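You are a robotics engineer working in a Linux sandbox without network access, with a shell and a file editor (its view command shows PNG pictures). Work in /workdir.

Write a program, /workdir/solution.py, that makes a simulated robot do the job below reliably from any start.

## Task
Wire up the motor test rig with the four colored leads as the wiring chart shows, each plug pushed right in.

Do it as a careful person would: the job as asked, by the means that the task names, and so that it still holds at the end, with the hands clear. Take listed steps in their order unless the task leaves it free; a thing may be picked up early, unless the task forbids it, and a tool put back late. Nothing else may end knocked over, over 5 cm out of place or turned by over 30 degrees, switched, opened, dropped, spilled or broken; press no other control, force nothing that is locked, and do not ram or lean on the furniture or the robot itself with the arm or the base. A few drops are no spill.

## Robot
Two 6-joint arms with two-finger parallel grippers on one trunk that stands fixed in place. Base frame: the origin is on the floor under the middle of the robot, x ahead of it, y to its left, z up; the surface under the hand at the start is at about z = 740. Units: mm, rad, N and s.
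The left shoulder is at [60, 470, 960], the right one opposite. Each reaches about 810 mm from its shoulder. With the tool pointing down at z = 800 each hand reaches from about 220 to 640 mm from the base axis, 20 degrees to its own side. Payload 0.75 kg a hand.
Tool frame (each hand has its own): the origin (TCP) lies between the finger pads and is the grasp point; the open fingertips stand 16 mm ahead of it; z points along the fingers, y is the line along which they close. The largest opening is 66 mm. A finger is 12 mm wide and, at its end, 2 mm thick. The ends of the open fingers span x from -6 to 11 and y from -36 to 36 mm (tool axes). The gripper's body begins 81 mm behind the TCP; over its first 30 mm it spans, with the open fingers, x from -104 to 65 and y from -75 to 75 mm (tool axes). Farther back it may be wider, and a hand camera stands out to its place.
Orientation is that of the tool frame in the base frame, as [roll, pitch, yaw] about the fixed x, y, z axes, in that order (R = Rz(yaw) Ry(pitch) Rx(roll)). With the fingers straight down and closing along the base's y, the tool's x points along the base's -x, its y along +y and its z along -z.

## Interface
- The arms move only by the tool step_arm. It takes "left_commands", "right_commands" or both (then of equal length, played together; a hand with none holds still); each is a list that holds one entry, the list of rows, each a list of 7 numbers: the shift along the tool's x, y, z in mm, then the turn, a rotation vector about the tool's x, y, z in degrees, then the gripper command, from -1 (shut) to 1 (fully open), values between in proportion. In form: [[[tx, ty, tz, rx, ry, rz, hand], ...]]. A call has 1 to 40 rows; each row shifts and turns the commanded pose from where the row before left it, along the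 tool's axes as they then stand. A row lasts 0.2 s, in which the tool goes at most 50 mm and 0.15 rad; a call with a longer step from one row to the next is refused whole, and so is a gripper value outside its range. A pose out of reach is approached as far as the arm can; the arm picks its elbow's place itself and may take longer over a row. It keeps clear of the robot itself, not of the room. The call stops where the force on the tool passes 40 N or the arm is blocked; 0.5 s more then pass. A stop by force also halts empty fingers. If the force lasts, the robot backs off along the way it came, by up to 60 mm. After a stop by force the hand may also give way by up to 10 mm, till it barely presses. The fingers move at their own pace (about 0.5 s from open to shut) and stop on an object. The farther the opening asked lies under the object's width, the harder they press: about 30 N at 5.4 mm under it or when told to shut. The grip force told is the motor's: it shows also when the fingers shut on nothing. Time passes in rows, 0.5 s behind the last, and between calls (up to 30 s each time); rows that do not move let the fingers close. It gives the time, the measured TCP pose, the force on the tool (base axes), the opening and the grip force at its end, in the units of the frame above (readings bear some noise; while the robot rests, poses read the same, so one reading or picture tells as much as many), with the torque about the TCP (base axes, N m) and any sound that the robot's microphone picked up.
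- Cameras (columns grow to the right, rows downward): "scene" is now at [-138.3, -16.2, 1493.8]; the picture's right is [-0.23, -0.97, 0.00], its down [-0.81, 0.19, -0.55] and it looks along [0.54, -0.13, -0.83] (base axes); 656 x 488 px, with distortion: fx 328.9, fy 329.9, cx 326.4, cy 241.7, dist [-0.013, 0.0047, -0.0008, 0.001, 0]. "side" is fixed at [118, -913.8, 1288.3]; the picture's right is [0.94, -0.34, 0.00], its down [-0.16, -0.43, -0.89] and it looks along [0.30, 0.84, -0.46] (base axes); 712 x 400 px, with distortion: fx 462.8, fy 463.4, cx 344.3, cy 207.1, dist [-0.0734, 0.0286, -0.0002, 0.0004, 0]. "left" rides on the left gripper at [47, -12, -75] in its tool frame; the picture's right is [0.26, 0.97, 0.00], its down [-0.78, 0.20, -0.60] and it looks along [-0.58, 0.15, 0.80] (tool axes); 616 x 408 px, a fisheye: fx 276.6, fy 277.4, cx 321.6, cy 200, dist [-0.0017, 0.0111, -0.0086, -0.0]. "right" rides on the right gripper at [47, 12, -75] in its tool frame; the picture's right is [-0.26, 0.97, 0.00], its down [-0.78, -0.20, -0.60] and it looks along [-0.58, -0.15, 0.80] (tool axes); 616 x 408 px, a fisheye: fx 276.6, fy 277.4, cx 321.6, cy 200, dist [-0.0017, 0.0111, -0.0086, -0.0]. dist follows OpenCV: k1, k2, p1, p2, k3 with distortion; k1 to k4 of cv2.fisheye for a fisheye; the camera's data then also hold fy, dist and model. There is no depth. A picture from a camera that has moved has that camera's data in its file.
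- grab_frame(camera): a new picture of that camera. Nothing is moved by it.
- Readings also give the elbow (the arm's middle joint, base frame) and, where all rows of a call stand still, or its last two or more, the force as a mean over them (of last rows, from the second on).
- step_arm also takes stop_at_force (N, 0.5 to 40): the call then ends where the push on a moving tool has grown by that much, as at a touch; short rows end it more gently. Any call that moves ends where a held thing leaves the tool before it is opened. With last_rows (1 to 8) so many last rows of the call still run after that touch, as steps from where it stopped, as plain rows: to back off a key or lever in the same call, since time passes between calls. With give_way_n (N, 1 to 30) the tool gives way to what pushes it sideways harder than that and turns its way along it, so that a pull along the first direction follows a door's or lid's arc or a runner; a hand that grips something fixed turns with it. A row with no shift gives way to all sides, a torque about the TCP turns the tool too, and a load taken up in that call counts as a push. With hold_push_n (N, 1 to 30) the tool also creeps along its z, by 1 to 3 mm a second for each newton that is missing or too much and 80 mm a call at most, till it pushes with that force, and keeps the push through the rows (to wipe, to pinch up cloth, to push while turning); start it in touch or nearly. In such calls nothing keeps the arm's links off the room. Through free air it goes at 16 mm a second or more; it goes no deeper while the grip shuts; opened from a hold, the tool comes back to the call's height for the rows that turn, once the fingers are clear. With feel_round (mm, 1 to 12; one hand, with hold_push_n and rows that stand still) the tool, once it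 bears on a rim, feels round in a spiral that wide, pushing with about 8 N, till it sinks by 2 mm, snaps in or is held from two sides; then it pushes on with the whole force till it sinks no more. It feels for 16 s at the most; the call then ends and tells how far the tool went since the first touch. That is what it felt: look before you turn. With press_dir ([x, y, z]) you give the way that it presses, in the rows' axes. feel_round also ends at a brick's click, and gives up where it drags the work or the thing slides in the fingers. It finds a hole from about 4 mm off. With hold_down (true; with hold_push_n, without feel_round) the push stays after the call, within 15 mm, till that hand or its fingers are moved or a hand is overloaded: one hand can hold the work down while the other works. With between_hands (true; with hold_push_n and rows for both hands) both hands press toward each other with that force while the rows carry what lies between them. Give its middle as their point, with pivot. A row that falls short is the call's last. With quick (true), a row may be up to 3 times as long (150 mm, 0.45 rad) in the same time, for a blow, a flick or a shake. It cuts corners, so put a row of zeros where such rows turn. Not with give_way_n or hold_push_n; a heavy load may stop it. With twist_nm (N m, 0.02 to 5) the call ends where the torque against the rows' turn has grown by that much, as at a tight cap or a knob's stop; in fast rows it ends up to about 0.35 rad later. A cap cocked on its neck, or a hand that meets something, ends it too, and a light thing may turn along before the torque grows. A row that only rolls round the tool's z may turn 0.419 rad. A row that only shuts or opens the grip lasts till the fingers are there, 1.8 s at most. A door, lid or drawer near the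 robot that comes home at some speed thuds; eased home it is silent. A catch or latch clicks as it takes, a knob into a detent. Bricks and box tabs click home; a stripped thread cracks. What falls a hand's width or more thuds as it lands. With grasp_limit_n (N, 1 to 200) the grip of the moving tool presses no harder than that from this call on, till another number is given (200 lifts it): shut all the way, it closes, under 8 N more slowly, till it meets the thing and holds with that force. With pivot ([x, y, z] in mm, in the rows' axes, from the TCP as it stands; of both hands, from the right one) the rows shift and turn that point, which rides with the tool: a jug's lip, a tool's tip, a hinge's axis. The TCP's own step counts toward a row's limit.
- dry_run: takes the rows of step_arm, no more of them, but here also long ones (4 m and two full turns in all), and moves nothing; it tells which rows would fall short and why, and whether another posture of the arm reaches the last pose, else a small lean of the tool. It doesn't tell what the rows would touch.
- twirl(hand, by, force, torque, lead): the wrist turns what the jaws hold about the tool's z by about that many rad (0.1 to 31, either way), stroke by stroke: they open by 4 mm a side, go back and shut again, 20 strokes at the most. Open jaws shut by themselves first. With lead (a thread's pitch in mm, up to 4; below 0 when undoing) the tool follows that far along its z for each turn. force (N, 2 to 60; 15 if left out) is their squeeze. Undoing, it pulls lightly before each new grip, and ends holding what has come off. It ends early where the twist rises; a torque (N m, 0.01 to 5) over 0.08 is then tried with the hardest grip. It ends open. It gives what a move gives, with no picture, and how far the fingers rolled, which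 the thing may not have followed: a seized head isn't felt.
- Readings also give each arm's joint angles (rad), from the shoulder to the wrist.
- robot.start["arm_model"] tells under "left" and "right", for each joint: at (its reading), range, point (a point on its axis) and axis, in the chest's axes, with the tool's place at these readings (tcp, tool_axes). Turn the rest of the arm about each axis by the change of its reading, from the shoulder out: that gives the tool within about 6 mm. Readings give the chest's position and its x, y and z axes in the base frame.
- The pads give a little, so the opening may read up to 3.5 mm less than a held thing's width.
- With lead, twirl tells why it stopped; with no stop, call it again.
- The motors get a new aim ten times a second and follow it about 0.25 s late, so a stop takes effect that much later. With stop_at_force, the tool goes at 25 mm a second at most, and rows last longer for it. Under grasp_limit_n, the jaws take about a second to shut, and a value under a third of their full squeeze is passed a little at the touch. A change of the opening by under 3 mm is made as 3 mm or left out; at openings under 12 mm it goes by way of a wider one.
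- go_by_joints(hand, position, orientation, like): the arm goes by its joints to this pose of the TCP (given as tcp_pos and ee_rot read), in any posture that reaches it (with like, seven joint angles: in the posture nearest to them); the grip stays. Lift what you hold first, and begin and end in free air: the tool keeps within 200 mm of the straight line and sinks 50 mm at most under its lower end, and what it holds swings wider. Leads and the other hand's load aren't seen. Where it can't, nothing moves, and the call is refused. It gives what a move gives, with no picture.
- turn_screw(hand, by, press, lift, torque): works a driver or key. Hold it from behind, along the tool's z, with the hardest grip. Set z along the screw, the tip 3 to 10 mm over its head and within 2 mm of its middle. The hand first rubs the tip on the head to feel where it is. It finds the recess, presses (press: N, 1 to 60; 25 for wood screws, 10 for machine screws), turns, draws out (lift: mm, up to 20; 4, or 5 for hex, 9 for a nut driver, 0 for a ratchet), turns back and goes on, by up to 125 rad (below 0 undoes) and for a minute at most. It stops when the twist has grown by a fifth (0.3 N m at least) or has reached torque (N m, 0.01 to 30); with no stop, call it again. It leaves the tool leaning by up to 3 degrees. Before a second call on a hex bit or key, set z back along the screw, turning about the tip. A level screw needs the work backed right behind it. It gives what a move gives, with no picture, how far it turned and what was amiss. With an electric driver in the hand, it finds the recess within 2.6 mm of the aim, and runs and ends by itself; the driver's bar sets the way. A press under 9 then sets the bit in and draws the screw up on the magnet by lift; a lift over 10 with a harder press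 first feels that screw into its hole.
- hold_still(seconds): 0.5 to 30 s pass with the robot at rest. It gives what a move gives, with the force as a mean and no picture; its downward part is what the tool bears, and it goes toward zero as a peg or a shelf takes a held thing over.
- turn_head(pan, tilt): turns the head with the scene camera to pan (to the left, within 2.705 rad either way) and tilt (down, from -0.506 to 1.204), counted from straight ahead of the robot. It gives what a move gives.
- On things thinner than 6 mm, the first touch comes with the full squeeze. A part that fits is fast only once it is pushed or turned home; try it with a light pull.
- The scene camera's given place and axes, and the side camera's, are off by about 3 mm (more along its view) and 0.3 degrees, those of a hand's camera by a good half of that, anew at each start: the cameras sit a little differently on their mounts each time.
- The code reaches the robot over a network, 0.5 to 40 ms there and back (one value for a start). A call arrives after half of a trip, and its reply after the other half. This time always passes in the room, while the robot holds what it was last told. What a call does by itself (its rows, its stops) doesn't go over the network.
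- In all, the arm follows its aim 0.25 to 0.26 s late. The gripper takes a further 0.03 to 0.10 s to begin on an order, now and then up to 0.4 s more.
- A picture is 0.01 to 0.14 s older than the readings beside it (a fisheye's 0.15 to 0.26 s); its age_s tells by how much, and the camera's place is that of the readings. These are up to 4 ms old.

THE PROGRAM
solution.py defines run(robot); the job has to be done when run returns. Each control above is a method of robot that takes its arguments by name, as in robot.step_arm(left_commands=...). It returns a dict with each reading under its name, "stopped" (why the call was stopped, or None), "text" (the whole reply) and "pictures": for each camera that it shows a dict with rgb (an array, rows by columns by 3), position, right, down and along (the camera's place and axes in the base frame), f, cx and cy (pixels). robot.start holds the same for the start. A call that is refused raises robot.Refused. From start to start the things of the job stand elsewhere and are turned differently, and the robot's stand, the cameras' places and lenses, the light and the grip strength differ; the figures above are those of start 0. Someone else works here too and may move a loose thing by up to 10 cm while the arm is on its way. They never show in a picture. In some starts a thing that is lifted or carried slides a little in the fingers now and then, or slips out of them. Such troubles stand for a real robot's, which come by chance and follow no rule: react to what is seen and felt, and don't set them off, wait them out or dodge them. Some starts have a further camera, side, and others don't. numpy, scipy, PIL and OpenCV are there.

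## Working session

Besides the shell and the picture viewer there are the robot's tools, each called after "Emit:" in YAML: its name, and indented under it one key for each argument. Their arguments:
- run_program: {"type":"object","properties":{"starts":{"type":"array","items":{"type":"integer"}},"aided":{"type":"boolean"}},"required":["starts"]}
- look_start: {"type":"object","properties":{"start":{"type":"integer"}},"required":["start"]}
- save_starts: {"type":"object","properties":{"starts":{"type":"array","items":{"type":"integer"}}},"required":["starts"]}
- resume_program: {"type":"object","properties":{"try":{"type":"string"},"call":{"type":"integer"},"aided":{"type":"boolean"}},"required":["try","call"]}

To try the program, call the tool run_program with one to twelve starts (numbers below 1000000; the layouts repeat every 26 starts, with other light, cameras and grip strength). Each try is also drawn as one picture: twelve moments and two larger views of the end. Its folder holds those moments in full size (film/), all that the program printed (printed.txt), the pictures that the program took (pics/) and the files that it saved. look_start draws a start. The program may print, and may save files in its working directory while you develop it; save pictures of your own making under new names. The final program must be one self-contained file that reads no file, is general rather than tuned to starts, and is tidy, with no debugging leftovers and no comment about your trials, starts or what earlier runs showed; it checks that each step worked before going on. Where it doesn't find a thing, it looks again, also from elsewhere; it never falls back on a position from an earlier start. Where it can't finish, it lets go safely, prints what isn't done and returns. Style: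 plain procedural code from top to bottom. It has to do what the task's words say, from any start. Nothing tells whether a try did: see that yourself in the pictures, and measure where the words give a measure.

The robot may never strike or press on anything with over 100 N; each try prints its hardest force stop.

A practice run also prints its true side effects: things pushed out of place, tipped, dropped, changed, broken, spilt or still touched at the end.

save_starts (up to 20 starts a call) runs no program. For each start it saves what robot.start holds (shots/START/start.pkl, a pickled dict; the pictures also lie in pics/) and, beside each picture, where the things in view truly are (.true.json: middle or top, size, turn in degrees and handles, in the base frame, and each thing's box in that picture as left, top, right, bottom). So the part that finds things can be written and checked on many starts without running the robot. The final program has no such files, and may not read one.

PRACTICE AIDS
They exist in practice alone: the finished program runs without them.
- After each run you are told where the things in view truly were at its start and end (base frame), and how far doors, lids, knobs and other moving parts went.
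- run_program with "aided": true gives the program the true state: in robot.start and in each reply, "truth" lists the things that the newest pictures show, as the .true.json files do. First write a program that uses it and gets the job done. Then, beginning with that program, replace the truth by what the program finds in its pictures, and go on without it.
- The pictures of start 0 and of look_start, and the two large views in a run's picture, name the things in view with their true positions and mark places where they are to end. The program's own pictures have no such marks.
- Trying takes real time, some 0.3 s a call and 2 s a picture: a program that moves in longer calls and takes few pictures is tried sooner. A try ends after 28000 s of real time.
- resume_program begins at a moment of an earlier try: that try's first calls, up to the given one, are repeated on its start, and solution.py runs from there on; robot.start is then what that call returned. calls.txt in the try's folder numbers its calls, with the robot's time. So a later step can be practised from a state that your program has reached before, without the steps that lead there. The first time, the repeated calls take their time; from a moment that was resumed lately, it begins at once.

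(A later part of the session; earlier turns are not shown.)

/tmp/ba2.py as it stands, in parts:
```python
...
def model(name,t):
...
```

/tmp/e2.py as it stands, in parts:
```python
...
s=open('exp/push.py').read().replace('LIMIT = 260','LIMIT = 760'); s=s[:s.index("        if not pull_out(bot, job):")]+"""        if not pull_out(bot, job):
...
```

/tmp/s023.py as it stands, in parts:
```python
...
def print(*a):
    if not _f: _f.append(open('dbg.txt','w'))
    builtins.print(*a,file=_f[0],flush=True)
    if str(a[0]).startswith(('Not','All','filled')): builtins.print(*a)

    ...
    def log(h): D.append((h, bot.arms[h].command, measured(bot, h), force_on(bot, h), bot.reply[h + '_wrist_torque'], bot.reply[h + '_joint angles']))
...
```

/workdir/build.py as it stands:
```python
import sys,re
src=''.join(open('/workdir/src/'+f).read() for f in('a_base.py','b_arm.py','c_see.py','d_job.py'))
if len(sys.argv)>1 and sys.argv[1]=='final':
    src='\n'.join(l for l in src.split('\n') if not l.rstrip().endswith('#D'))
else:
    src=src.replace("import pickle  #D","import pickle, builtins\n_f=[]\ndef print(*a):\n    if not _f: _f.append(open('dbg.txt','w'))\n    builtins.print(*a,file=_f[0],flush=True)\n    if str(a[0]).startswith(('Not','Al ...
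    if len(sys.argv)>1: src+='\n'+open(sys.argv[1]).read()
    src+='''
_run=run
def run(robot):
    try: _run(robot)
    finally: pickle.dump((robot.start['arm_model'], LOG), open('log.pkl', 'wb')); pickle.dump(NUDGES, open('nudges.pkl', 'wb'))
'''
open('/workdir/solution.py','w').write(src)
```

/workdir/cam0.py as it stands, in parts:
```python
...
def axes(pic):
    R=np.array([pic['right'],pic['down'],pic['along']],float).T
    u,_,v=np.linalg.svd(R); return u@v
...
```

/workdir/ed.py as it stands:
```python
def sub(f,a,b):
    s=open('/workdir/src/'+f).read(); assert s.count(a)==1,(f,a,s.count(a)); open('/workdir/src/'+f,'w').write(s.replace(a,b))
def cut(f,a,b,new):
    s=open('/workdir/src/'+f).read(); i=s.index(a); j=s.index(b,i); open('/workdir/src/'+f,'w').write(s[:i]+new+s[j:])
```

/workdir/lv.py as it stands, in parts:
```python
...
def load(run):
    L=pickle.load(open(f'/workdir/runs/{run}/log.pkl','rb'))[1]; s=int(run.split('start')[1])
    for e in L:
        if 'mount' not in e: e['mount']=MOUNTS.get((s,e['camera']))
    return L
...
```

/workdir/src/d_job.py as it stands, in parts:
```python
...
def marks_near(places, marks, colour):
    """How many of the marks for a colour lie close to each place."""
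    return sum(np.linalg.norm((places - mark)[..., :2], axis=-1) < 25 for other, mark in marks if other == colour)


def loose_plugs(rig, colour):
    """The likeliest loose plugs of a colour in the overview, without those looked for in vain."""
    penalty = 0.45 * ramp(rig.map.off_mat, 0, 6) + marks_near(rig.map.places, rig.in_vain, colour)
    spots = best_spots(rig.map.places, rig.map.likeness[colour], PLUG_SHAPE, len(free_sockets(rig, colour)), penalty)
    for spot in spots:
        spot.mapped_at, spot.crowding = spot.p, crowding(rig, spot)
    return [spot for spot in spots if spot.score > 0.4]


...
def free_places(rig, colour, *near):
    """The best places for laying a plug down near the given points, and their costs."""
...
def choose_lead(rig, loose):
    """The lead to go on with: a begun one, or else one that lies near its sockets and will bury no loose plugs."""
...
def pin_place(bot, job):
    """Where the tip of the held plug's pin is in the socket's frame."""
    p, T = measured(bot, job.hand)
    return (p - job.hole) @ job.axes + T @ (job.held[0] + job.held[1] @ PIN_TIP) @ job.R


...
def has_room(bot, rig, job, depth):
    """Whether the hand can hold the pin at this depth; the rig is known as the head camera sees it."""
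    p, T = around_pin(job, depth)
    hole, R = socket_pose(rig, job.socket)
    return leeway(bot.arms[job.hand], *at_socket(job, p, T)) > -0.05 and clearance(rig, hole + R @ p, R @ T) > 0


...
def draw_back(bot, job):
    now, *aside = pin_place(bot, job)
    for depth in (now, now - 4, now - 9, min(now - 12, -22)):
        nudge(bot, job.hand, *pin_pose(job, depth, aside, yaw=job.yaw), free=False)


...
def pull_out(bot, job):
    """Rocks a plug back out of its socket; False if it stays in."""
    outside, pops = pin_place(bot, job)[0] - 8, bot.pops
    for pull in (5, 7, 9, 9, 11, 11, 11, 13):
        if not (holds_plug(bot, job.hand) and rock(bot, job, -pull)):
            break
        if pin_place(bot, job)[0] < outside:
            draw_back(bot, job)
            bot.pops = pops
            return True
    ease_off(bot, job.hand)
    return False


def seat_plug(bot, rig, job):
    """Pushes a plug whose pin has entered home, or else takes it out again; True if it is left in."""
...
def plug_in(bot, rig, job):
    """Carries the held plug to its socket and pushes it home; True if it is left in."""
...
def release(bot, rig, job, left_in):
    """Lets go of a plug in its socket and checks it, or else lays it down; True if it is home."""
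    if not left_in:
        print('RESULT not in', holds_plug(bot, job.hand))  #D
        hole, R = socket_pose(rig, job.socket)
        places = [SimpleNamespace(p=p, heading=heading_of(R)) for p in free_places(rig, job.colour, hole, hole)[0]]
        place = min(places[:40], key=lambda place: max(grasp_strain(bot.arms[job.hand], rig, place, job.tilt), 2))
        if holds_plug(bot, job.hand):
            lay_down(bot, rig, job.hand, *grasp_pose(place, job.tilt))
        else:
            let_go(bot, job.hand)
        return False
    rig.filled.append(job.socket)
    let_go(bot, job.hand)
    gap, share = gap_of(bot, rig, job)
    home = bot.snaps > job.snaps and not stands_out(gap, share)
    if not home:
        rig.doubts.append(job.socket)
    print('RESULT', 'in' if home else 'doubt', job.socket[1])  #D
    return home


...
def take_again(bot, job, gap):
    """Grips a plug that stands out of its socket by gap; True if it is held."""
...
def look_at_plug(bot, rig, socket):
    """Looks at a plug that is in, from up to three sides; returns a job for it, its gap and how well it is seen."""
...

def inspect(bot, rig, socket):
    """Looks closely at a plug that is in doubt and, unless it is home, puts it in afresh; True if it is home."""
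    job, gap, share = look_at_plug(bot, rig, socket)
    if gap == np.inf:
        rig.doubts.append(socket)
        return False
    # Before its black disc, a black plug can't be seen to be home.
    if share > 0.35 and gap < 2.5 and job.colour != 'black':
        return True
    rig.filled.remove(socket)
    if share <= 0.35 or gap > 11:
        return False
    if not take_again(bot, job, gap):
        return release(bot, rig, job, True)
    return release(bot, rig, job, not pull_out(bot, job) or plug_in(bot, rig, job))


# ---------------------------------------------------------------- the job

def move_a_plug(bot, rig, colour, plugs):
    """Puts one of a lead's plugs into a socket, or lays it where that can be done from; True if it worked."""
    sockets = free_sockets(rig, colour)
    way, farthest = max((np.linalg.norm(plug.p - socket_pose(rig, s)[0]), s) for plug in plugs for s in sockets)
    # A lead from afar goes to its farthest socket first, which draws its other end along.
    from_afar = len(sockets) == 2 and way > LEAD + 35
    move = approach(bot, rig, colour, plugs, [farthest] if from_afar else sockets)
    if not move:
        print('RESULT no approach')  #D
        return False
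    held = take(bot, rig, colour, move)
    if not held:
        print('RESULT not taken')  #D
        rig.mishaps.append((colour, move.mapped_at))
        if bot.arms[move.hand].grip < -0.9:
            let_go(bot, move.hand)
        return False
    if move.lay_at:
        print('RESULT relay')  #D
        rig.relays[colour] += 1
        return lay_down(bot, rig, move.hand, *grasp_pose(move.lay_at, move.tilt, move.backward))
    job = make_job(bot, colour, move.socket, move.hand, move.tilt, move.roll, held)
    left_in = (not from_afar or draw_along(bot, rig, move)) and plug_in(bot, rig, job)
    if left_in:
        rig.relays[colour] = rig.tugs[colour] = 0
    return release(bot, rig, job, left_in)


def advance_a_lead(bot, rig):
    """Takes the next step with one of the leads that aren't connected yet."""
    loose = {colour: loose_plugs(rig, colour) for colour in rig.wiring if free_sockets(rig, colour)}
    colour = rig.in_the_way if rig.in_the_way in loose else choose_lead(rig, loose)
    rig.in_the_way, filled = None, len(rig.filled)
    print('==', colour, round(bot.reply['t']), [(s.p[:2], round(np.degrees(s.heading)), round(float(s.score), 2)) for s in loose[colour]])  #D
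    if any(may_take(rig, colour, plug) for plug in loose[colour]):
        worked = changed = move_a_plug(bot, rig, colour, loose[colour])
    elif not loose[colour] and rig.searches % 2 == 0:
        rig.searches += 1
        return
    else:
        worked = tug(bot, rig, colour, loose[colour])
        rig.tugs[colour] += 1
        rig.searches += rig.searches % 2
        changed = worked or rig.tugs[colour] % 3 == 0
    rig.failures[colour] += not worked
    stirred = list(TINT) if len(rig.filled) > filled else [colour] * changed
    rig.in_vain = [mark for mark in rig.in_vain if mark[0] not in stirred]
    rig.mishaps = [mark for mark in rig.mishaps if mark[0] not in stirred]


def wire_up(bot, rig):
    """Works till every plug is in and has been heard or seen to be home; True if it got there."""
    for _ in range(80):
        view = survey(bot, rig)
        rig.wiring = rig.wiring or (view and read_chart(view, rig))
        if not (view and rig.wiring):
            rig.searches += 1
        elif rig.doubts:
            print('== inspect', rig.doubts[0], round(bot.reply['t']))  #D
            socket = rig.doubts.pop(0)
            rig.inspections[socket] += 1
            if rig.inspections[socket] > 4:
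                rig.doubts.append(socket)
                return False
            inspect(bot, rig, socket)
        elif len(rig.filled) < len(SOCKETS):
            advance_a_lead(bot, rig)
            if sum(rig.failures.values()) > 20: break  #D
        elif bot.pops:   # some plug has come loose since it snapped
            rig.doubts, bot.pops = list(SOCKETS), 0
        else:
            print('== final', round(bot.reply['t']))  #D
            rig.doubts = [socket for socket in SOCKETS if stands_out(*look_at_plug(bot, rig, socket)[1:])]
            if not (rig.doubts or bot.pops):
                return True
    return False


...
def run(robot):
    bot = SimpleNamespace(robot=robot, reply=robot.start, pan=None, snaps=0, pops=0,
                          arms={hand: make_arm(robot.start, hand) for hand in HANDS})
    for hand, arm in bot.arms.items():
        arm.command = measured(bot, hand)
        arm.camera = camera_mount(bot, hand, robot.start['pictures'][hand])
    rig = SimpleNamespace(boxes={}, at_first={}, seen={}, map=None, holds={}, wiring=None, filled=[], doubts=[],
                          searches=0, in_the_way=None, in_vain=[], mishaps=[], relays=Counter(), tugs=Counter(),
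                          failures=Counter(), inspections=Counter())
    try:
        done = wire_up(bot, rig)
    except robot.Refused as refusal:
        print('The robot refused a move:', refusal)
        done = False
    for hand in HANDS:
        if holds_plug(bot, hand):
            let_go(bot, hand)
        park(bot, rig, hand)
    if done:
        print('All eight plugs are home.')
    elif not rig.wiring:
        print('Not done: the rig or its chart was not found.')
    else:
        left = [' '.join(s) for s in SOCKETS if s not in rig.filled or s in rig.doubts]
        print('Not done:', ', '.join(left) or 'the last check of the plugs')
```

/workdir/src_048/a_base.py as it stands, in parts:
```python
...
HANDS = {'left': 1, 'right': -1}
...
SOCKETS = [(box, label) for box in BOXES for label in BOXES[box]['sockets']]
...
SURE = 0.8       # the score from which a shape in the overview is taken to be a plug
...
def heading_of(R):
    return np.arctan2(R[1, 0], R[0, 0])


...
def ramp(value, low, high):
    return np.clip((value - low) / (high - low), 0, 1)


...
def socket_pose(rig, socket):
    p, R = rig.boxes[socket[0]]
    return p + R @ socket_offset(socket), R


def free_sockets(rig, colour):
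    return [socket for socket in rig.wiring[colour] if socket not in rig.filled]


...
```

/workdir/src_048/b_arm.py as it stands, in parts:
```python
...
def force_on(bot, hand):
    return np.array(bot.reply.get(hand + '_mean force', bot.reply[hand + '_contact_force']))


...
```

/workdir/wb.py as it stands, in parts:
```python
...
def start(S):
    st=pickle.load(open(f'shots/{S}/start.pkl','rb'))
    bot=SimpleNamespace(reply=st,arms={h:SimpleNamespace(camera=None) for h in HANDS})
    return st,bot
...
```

```bash
cd /workdir && python - <<'E'
from ed import *
sub('d_job.py',"""    penalty = 0.45 * ramp(rig.map.off_mat, 0, 6) + marks_near(rig.map.places, rig.in_vain, colour)
""","""    off_mat = ramp(rig.map.off_mat, 0, 6) + ramp(rig.map.off_mat, 70, 100)
    penalty = 0.45 * off_mat + marks_near(rig.map.places, rig.in_vain, colour)
""")
sub('d_job.py',"""        if pin_place(bot, job)[0] < outside:
            draw_back(bot, job)
            bot.pops = pops
            return True
""","""        # While the pull lasts, the pin is still in and it is the box that has come along.
        if pin_place(bot, job)[0] < outside and force_on(bot, job.hand) @ job.axes[:, 0] < 3:
            draw_back(bot, job)
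            bot.pops = pops
            return True
        job.yaw *= 0.75
""")
sub('d_job.py',"""        places = [SimpleNamespace(p=p, heading=heading_of(R)) for p in free_places(rig, job.colour, hole, hole)[0]]
""","""        near = hole - 130 * R[:, 0]
        places = [SimpleNamespace(p=p, heading=heading_of(R)) for p in free_places(rig, job.colour, near, near)[0]]
""")
cut('d_job.py','def inspect(','# ---------------------------------------------------------------- the job','''def inspect(bot, rig, socket):
    """Looks closely at a socket that is in doubt; a plug in it that isn't seen to be home is put in afresh."""
    rig.doubts.remove(socket)
    rig.inspections[socket] += 1
    job, gap, share = look_at_plug(bot, rig, socket)
    if gap == np.inf:
        rig.doubts.append(socket)
    # Before its black disc, a black plug can't be seen to be home.
    elif share < 0.6 or gap > 2.5 or job.colour == 'black':
        rig.filled.remove(socket)
        if share < 0.35 or gap > 11:
            return
        if take_again(bot, job, gap):
            left_in = plug_in(bot, rig, job) if pull_out(bot, job) else seat_plug(bot, rig, job)
        else:   # fingers that shut on nothing show that the socket is empty
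            left_in = bot.reply[job.hand + '_opening'] > 3
        release(bot, rig, job, left_in)


''')
sub('d_job.py',"""    if left_in:
        rig.relays[colour] = rig.tugs[colour] = 0
    return release(bot, rig, job, left_in)
""","""    rig.relays[colour] = rig.tugs[colour] = 0
    rig.missed = None if left_in else (colour, job.socket)
    return release(bot, rig, job, left_in)
""")
sub('d_job.py',"""    colour = rig.in_the_way if rig.in_the_way in loose else choose_lead(rig, loose)
""","""    if rig.missed:   # a plug that didn't go home and isn't back on the table may be stuck in the socket
        (colour, socket), rig.missed = rig.missed, None
        if sum(plug.score > SURE for plug in loose[colour]) < len(free_sockets(rig, colour)):
            rig.filled.append(socket)
            rig.doubts.append(socket)
            return
    colour = rig.in_the_way if rig.in_the_way in loose else choose_lead(rig, loose)
""")
cut('d_job.py','        if not (view and rig.wiring):\n            rig.searches += 1','        elif len(rig.filled) < len(SOCKETS):','''        due = [socket for socket in rig.doubts if rig.inspections[socket] < 4]
        if not (view and rig.wiring):
            rig.searches += 1
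        elif due:
            print('== inspect', due[0], round(bot.reply['t']))  #D
            inspect(bot, rig, due[0])
''')
sub('d_job.py',"""        elif bot.pops:   # some""","""        elif rig.doubts:
            return False
        elif bot.pops:   # some""")
sub('d_job.py',"""                          searches=0, in_the_way=None, in_vain=[], mishaps=[], relays=Counter(), tugs=Counter(),
                          failures=Counter(), inspections=Counter())""","""                          searches=0, in_the_way=None, missed=None, in_vain=[], mishaps=[], relays=Counter(),
                          tugs=Counter(), failures=Counter(), inspections=Counter())""")
E
python build.py && python -c "import solution"; sed -n 228,250p runs/048_start226/dbg.txt | cut -c1-200; grep -n "^== red 210" -A22 runs/048_start226/dbg.txt | cut -c1-250
```

```text
== red 780 [(array([352., 176.]), 40, 1.12)]
 plan left [352.  176.  745.5] 40 tilt 0.62 False ('supply', '+') -0.15 2.5
   table red ['[361.9 167.7 755. ] 43 m2.85 s1.00 r0.0 p-0.00', '[365.  170.4 755.6] 42 m2.45 s0.78 r0.0 p0.29', '[384.7 187.  733.5] 40 m2.43 s0.71 r0.6 p0.05']
   table red ['[359.7 166.8 752.5] 43 m3.15 s1.00 r0.0 p-0.00', '[360.5 167.2 755.1] 44 m2.79 s0.82 r0.0 p0.25', '[363.8 171.3 752. ] 46 m2.68 s0.71 r0.6 p0.28']
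   table red ['[357.8 164.8 752.7] 42 m2.84 s0.75 r0.0 p0.00', '[363.6 172.6 749.2] 44 m2.77 s0.80 r0.6 p0.06', '[359.9 167.8 753.8] 40 m2.55 s0.64 r0.0 p0.24']
   down [ 0.4  0.1 -4.4] -7.0 [-5.5  7.7  7.9] 2.4
   grip 10.0 33.2 [ 0.7 -0.8 -0. ] [-2.3  4.7  2.1]
   box + [ 4.2 -8.5  4.5] [ 1.4 -2.4 -0.4] 0.73
   socket moved [-1.  -2.8  1.2] 1.0 tip [-29.7   0.1  34.3] 0.95 at [-69.4  -8.6   1.1]
   socket moved [-0.2  2.1 -1.2] 1.0 tip [-29.8   0.1  34.3] 0.93 at [-21.4  -5.1   0.6]
   socket moved [-0.2  0.2 -0.1] 1.0 tip [-29.8   0.1  34.4] 0.93 at [-7.4 -0.9  0.2]
     in [0. 0.] [-4.6 -0.5  0.4] 1.4:-0 1.8:1 3.6:1 3.5:-0 6.5:-2 6.6:-4 7.7:-6 [ 7.7 -0.3 -1. ] T [ 4.7 -0.1 -0. ] y3 p-2 box[557 284]34
     push 5 [ 8.1 -0.2 -0.9] [-4.1 -0.4 -4.2] T [ 6.1 -0.4 -0. ] y2 p-2 box[557 284]34
     push 7 [11.1  0.3 -0.7] [-3.4 -2.2 -6.5] T [8.9 0.2 0.5] y2 p-1 box[557 284]34
     push 7 [13.2  0.2 -1. ] [-6.7  0.7 -3.6] T [11.1 -0.1  0.5] y2 p-1 box[557 284]34
     push 7 [13.3  0.1 -1.9] [-7.8  1.3 -4.5] T [11.1 -0.1  0. ] y2 p0 box[557 284]34
     push 9 [13.6  0.4 -1.9] [-9.8 -1.  -5. ] T [11.1 -0.1  0. ] y2 p0 box[557 284]34
     push 11 [13.9  0.2 -1.9] [-11.6   1.3  -4. ] T [12.  -0.7  0. ] y2 p0 box[557 284]34
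     push 13 [14.6  0.1 -1.8] [-13.6   1.   -3.8] T [12.5  0.2  0. ] y2 p0 box[557 284]34
     push 15 [16.3 -0.3 -1.9] [-14.8  -0.9  -4.9] T [14.2 -1.   0. ] y2 p0 box[557 284]34
   ! left 856 ['heard: snap']
     push 15 [21.5 -1.1 -1.7] [-9.1 -5.1 -7.8] T [18.   0.6  0. ] y1 p0 box[559 283]35
   box + [  5.  -10.4   5. ] [ 1.4 -2.4  0.1] 0.85
59:== red 210 [(array([382., 174.]), -10, 1.16), (array([368., 102.]), -10, 1.15)]
60- plan left [368.  102.  745.5] -10 tilt 0.45 False ('controller', 'IN+') -0.15 3.3
61-   table red ['[374.9  98.8 748.4] -10 m2.93 s0.98 r0.0 p0.00', '[372.6  99.  753.5] -10 m2.66 s0.89 r0.0 p0.24', '[389.4  96.9 736.2] -9 m2.51 s0.75 r0.6 p0.27']
62-   table red ['[373.1  97.3 746.6] -11 m3.16 s1.00 r0.0 p0.00', '[372.5  97.8 747.4] -9 m2.94 s0.91 r0.6 p0.00', '[375.6  96.8 748.1] -10 m2.80 s0.82 r0.0 p0.31']
63-   table red ['[372.   96.6 746.1] -11 m3.16 s0.98 r0.0 p-0.00', '[371.7  97.1 746.1] -9 m2.89 s0.84 r0.6 p-0.02', '[373.6  96.2 747.8] -9 m2.80 s0.80 r0.0 p0.24']
64-   down [ 0.   0.5 -1. ] -4.5 [-6.8  6.5 13.3] 2.5
65-   grip 10.0 32.2 [ 0.4 -1.2  1.3] [-2.7  4.9  2.1]
66-   ! left 237 ['heard: thud', 'stopped in row 4 (left hand): the held thing left the tool; the commanded pose is now the measured one']
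67-RESULT not in False
68-== red 243 [(array([418., 118.]), 10, 1.13), (array([384., 176.]), 0, 1.08)]
69- plan left [418.  118.  745.5] 10 tilt 0.45 False ('controller', 'IN+') -0.15 3.3
70-   table red ['[423.  114.5 750.5] 10 m2.96 s1.00 r0.0 p0.00', '[426.9 115.3 749.8] 10 m2.56 s0.78 r0.0 p0.28', '[435.1 117.3 738.6] 14 m2.54 s0.71 r0.6 p0.05']
71-   table red ['[420.9 112.7 748.9] 11 m3.17 s1.00 r0.0 p0.00', '[420.2 113.  749.6] 12 m2.99 s0.95 r0.6 p0.00', '[423.8 113.4 746.9] 12 m2.84 s0.80 r-0.6 p0.05']
72-   table red ['[420.  111.9 748.3] 11 m3.16 s1.00 r0.0 p-0.00', '[419.6 112.2 748.6] 12 m2.94 s0.91 r0.6 p-0.01', '[422.7 112.4 749.7] 12 m2.80 s0.82 r0.0 p0.27']
73-   in the way {'yellow': 42}
74-RESULT not taken
75-== yellow 262 [(array([424., 146.]), 10, 1.14), (array([412., 236.]), 10, 1.13)]
76- plan left [424.  146.  745.5] 10 tilt 0.4 False ('motor', 'M2') (array([314. , -96. , 745.5]), -60) 4.7
77-   table yellow ['[429.5 143.5 749.6] 8 m2.97 s1.00 r0.0 p-0.00', '[434.4 144.3 747.5] 9 m2.67 s0.87 r0.0 p0.29', '[438.7 145.7 739.4] 11 m2.63 s0.78 r0.6 p0.04']
78-   table yellow ['[427.7 141.4 747.8] 8 m3.17 s1.00 r0.0 p0.00', '[426.4 141.4 749.3] 9 m3.00 s0.96 r0.6 p0.00', '[428.7 141.4 750.1] 9 m2.84 s0.85 r0.0 p0.28']
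79-   table yellow ['[426.8 140.2 747.4] 8 m3.14 s0.96 r0.0 p-0.00', '[426.  140.5 747.6] 9 m2.88 s0.84 r0.6 p-0.01', '[430.2 140.8 748. ] 9 m2.78 s0.79 r0.0 p0.28']
80-   down [-0.5 -0.  -2.1] -4.5 [-3.6  2.4  9.1] 2.0
81-   grip 9.8 32.9 [-0.3 -1.1 -1.3] [0.  0.7 2.2]
```

```bash
cd /workdir && python - <<'E'
from ed import *
sub('d_job.py',"""    rig.missed = None if left_in else (colour, job.socket)
""","")
sub('d_job.py',"""        hole, R = socket_pose(rig, job.socket)
        near = hole""","""        rig.missed, (hole, R) = job, socket_pose(rig, job.socket)
        near = hole""")
cut('d_job.py',"    if rig.missed:   # a plug","    colour = rig.in_the_way if","""    job, rig.missed = rig.missed, None
    if job and rig.inspections[job.socket] < 2:
        # A plug that didn't go home and isn't back on the table may be stuck in the socket.
        if sum(plug.score > SURE for plug in loose[job.colour]) < len(free_sockets(rig, job.colour)):
            rig.filled.append(job.socket)
            rig.doubts.append(job.socket)
            return
""")
E
python build.py && python -c "import solution"; ls exp; cat exp/common.py; awk '$2>1125 && $2<1142' runs/048_start208/calls.txt | cut -c1-150 | head -30; head -3 runs/048_start208/calls.txt | cut -c1-200
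```

```text
a.py
a032.py
common.py
fr.py
keep.py
push.py
stop.py
class Stop(Exception): pass
def rel(bot, colour):
    T = bot.reply.get('truth', []); tcp = np.array(bot.reply[bot.hand + '_tcp_pos'])
    P = [t for t in T if t['name'] == colour + ' plug' and np.linalg.norm(t['centre'] - tcp) < 35]; B = [t for t in T if t['name'] == 'speed controller']
    if not P or not B: return ''
    P, B = P[0], B[0]; Q = rot_z(np.radians(B['yaw'] + 90))
    l = (np.array(P['centre']) - B['centre']) @ Q
    if not hasattr(bot, 'b0'): bot.b0 = np.r_[B['centre'][:2], B['yaw']]
    return 'gap %.0f z%d yaw %d tilt %d box %s' % (-l[0] - 76, P['centre'][2] - 780, P['yaw'] - B['yaw'], P['tilt'] - 90, (np.r_[B['centre'][:2], B['yaw']] - bot.b0).astype(int))
def push_home(bot, hand, R):
    st = bot.state; st['rig'].map = None
    pickle.dump((bot.arms, st, bot.reply['t']), open('state.pkl', 'wb'))
    print('STOP', bot.reply['t'], bot.robot.n)
    strategy(bot, hand, R, st['colour']); raise Stop
class Count:
    def __init__(s, r): s.r, s.n, s.start, s.Refused = r, 0, r.start, r.Refused
    def __getattr__(s, k):
        def f(**a): s.n += 1; return getattr(s.r, k)(**a)
        return f
def wire_up(bot, rig):
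    bot.robot = Count(bot.robot)
    try:
        survey(bot, rig); rig.wiring = {'blue': [('controller', 'OUT B')] * 2}
        for _ in range(3): next_step(bot, rig, 'blue'); survey(bot, rig)
    except Stop: pass
if 'STATE' in globals():
  def run(robot):
    if isinstance(STATE, dict):
        arms, st, t = min(STATE.values(), key=lambda s: np.linalg.norm(s[0][s[1]['hand']].command[0] - robot.start[s[1]['hand'] + '_tcp_pos']) + 10 * abs(s[2] - robot.start['t']))
    bot = SimpleNamespace(robot=robot, reply=robot.start, pan=0.0, arms=arms, log=[], tag=None, snaps=0, hand=st['hand'])
    robot.grab_frame(camera=st['hand'])
    strategy(bot, st['hand'], st['R'], st['colour'])
823 1125.4 s step_arm
824 1126.1 s step_arm
825 1126.8 s step_arm
826 1127.7 s step_arm
827 1129.3 s step_arm
828 1130.6 s step_arm
829 1133.0 s step_arm
830 1134.5 s step_arm
831 1137.8 s step_arm
832 1138.8 s hold_still
833 1138.9 s grab_frame
1 2.5 s step_arm
2 3.8 s step_arm
3 5.0 s turn_head
```

```bash
cd /workdir && python - <<'E'
from lv import *
L=load('048_start208'); model=pickle.load(open('runs/048_start208/log.pkl','rb'))[0]
M={h:[e['mount'] for e in L if e['camera']==h][-1] for h in HANDS}
open('exp/stuck.py','w').write('''
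MOUNT=%r
MODEL=%r
def camera_mount(bot, hand, picture): return tuple(np.array(a) for a in MOUNT[hand])
_wire_up=wire_up
def wire_up(bot, rig):
    rig.wiring={'red':[('supply','+'),('controller','IN+')],'black':[('supply','-'),('controller','IN-')],'yellow':[('controller','OUT A'),('motor','M2')],'blue':[('controller','OUT B'),('motor','M1')]}
    rig.filled=[s for s in SOCKETS if s[1]!='IN-']
    rig.missed=SimpleNamespace(colour='black',socket=('controller','IN-'))
    return _wire_up(bot, rig)
_run0=run
def run(robot):
    robot.start.setdefault('arm_model',MODEL); robot.start['pictures']=dict(left=None,right=None)
    _run0(robot)
'''%({h:[a.tolist() for a in M[h]] for h in M},{h:{k:np.array(v).tolist() for k,v in model[h].items()} for h in model}))
E
python build.py exp/stuck.py && python -c "import solution"
```

```text
(no output)
```

Emit:
resume_program:
  try: "048_start208"
  call: 832
  aided: true

```text
start 208: the program ran to its end; ended at 1259 s after 91 calls; force stops 1, the hardest at 40 N; side effects: none; picture: runs/049_start208/film.png
truly, at the start (base frame, mm): red lead middle [295.0, -43.0, 744.0]; red plug middle [400.0, 11.0, 745.0], turned -85.0 degrees; red plug middle [407.0, -79.0, 745.0], turned -85.0 degrees; black lead middle [343.0, -412.0, 743.0]; black plug middle [441.0, -349.0, 745.0], turned -80.0 degrees; black plug middle [458.0, -437.0, 745.0], turned -80.0 degrees; yellow lead middle [312.0, 26.0, 743.0]; yellow plug middle [426.0, 53.0, 745.0], turned -99.0 degrees; yellow plug middle [412.0, -36.0, 745.0], turned -99.0 degrees; blue lead middle [359.0, -179.0, 743.0]; blue plug middle [459.0, -117.0, 745.0], turned -81.0 degrees; blue plug middle [473.0, -206.0, 745.0], turned -81.0 degrees;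 motor stand middle [630.0, -294.0, 806.0], turned -84.0 degrees; red thumb nut middle [484.0, -708.0, 837.0], turned -90.0 degrees; bench supply middle [590.0, 99.0, 796.0], turned -89.0 degrees; speed controller middle [584.0, -95.0, 789.0], turned -90.0 degrees
truly, at the end (base frame, mm): red lead middle [406.0, 31.0, 760.0]; red plug middle [520.0, 79.0, 780.0], turned -90.0 degrees; red plug middle [500.0, -29.0, 780.0], turned -92.0 degrees; black lead middle [424.0, 14.0, 768.0]; black plug middle [499.0, -73.0, 780.0], turned -41.0 degrees; black plug middle [520.0, 123.0, 780.0], turned -90.0 degrees; yellow lead middle [438.0, -246.0, 765.0]; yellow plug middle [497.0, -129.0, 780.0], turned 88.0 degrees; yellow plug middle [555.0, -325.0, 780.0], turned -84.0 degrees; blue lead middle [424.0, -249.0, 760.0]; blue plug middle [495.0, -173.0, 780.0], turned -92.0 degrees; blue plug middle [551.0, -281.0, 780.0], turned -84.0 degrees; rover controller middle [339.0, 403.0, 749.0], turned -98.0 degrees; gear motor middle [338.0, 498.0, 751.0], turned -175.0 degrees; distance sensor middle [468.0, 375.0, 763.0], turned -90.0 degrees; lithium cell middle [474.0, 432.0, 755.0], turned -90.0 degrees
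All eight plugs are home.
```

```bash
cd /workdir; cut -c1-200 runs/049_start208/dbg.txt
```

```text
 box supply [537.9 100.7 740. ] 0 0.93
 box controller [ 513.1 -102.   740. ] -2 0.91
 box motor [ 569.1 -300.5  740. ] 6 0.85
== inspect ('controller', 'IN-') 1152
   box IN- [-12.8  -3.9  -5.3] [0.6 1.2 2. ] 0.9
   check IN- gap 4.6 0.41
   again 0.92
     push -5 [11.1 -0.2 -2.6] [-1.5 -6.9  1.3] T [-19.9  29.3   0.6] y85 p3 box[ 573 -103]-1
     push -7 [ 0.8  5.5 -5.4] [-4.2 -6.5  2.5] T [-29.5 -24.5  -2.4] y-84 p3 box[ 573 -103]-1
   box IN- [-12.   -4.3  -5.6] [0.6 1.1 1.9] 0.88
   socket moved [ 7.2 -5.7 -1.6] 0.97 tip [-31.3  -0.   28.6] 0.7 at [-77.   20.6   3.5]
   socket moved [-2.5  3.9  2.6] 1.0 tip [-31.3  -0.   28.6] 1 at [-19.3  -1.4  -2.8]
   socket moved [-1.2  0.7  0.5] 1.0 tip [-31.3  -0.   28.6] 1 at [-6.8 -1.3 -0.5]
     in [0. 0.] [-4.2 -0.7  0.3] 1.7:-0 3.7:-1 5.2:-1 6.2:-3 7.1:-4 10.3:-5 12.3:-4 [12.3  1.  -0.5] T [ 5.8 18.2  0. ] y36 p0 box[ 573 -103]-1
     push 7 [13.7  0.5 -0.7] [-12.3  -5.8   0.1] T [-7.2 27.8  0. ] y70 p0 box[ 573 -103]-1
     push 7 [14.2  0.5 -0.6] [-13.4  -5.8   1.1] T [-14.4  29.5   0. ] y86 p0 box[ 573 -103]-1
     push 9 [14.6  0.7 -0.8] [-15.4  -5.1   2.3] T [ 8.9 16.5  0. ] y32 p0 box[ 573 -103]-1
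     push 11 [15.5  0.8 -0.7] [-18.8  -6.2   0.5] T [ 0.4 26.   0. ] y58 p0 box[ 573 -103]-1
   ! right 1216 ['heard: snap']
     push 13 [21.2  0.5  0.5] [-12.9  -2.   -2.1] T [ 1.6 26.1 -0.5] y63 p-1 box[ 575 -103]-2
   box IN- [-10.6  -3.4  -6.2] [0.2 1.2 1.2] 0.88
   check IN- gap 0.5 0.7
RESULT in IN-
== final 1226
   box - [-2.7  1.2  0.2] [ 1.7 -0.7 -1.7] 0.82
   check - gap 0.3 0.85
   box + [-2.   0.3  2. ] [ 1.9 -0.9 -1.5] 0.88
   check + gap -0.6 1.0
   box IN+ [ 1.8 -0.2 -5. ] [ 0.4 -2.1 -2.4] 0.82
   check IN+ gap 0.9 1.0
   box IN- [-12.1  -4.7  -5.8] [0.2 1.2 1.8] 0.91
   check IN- gap 1.0 0.82
   box OUT A [-11.2  -4.7  -5.4] [0.7 0.9 1.5] 0.93
   check OUT A gap 0.4 1.0
   box OUT B [-9.5 -4.8 -5.7] [1.1 0.7 1.8] 0.92
   check OUT B gap 1.2 1.0
   box M1 [-10.4  -2.8  -5.2] [1.  0.3 0.8] 0.92
   check M1 gap 0.0 1.0
   box M2 [-6.2  0.4 -2.1] [ 4.  -0.8  2.7] 0.94
   check M2 gap 0.9 1.0
All eight plugs are home.
```

```bash
cd /workdir && python - <<'E'
from ed import *
sub('d_job.py',"""        if share < 0.35 or gap > 11:
            return
        if take_again(bot, job, gap):
""","""        seen = share > 0.35 and gap < 11
        if take_again(bot, job, gap if seen else 5):
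""")
sub('d_job.py',"left_in = bot.reply[job.hand + '_opening'] > 3","left_in = seen and bot.reply[job.hand + '_opening'] > 3")
E
python build.py && python -c "import solution" && rm -rf src_050 && cp -r src src_050; grep -n "def inspect" -A22 src/d_job.py
```

```text
852:def inspect(bot, rig, socket):
853-    """Looks closely at a socket that is in doubt; a plug in it that isn't seen to be home is put in afresh."""
854-    rig.doubts.remove(socket)
855-    rig.inspections[socket] += 1
856-    job, gap, share = look_at_plug(bot, rig, socket)
857-    if gap == np.inf:
858-        rig.doubts.append(socket)
859-    # Before its black disc, a black plug can't be seen to be home.
860-    elif share < 0.6 or gap > 2.5 or job.colour == 'black':
861-        rig.filled.remove(socket)
862-        seen = share > 0.35 and gap < 11
863-        if take_again(bot, job, gap if seen else 5):
864-            left_in = plug_in(bot, rig, job) if pull_out(bot, job) else seat_plug(bot, rig, job)
865-        else:   # fingers that shut on nothing show that the socket is empty
866-            left_in = seen and bot.reply[job.hand + '_opening'] > 3
867-        release(bot, rig, job, left_in)
868-
869-
870-# ---------------------------------------------------------------- the job
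871-
872-def move_a_plug(bot, rig, colour, plugs):
873-    """Puts one of a lead's plugs into a socket, or lays it where that can be done from; True if it worked."""
874-    sockets = free_sockets(rig, colour)
```

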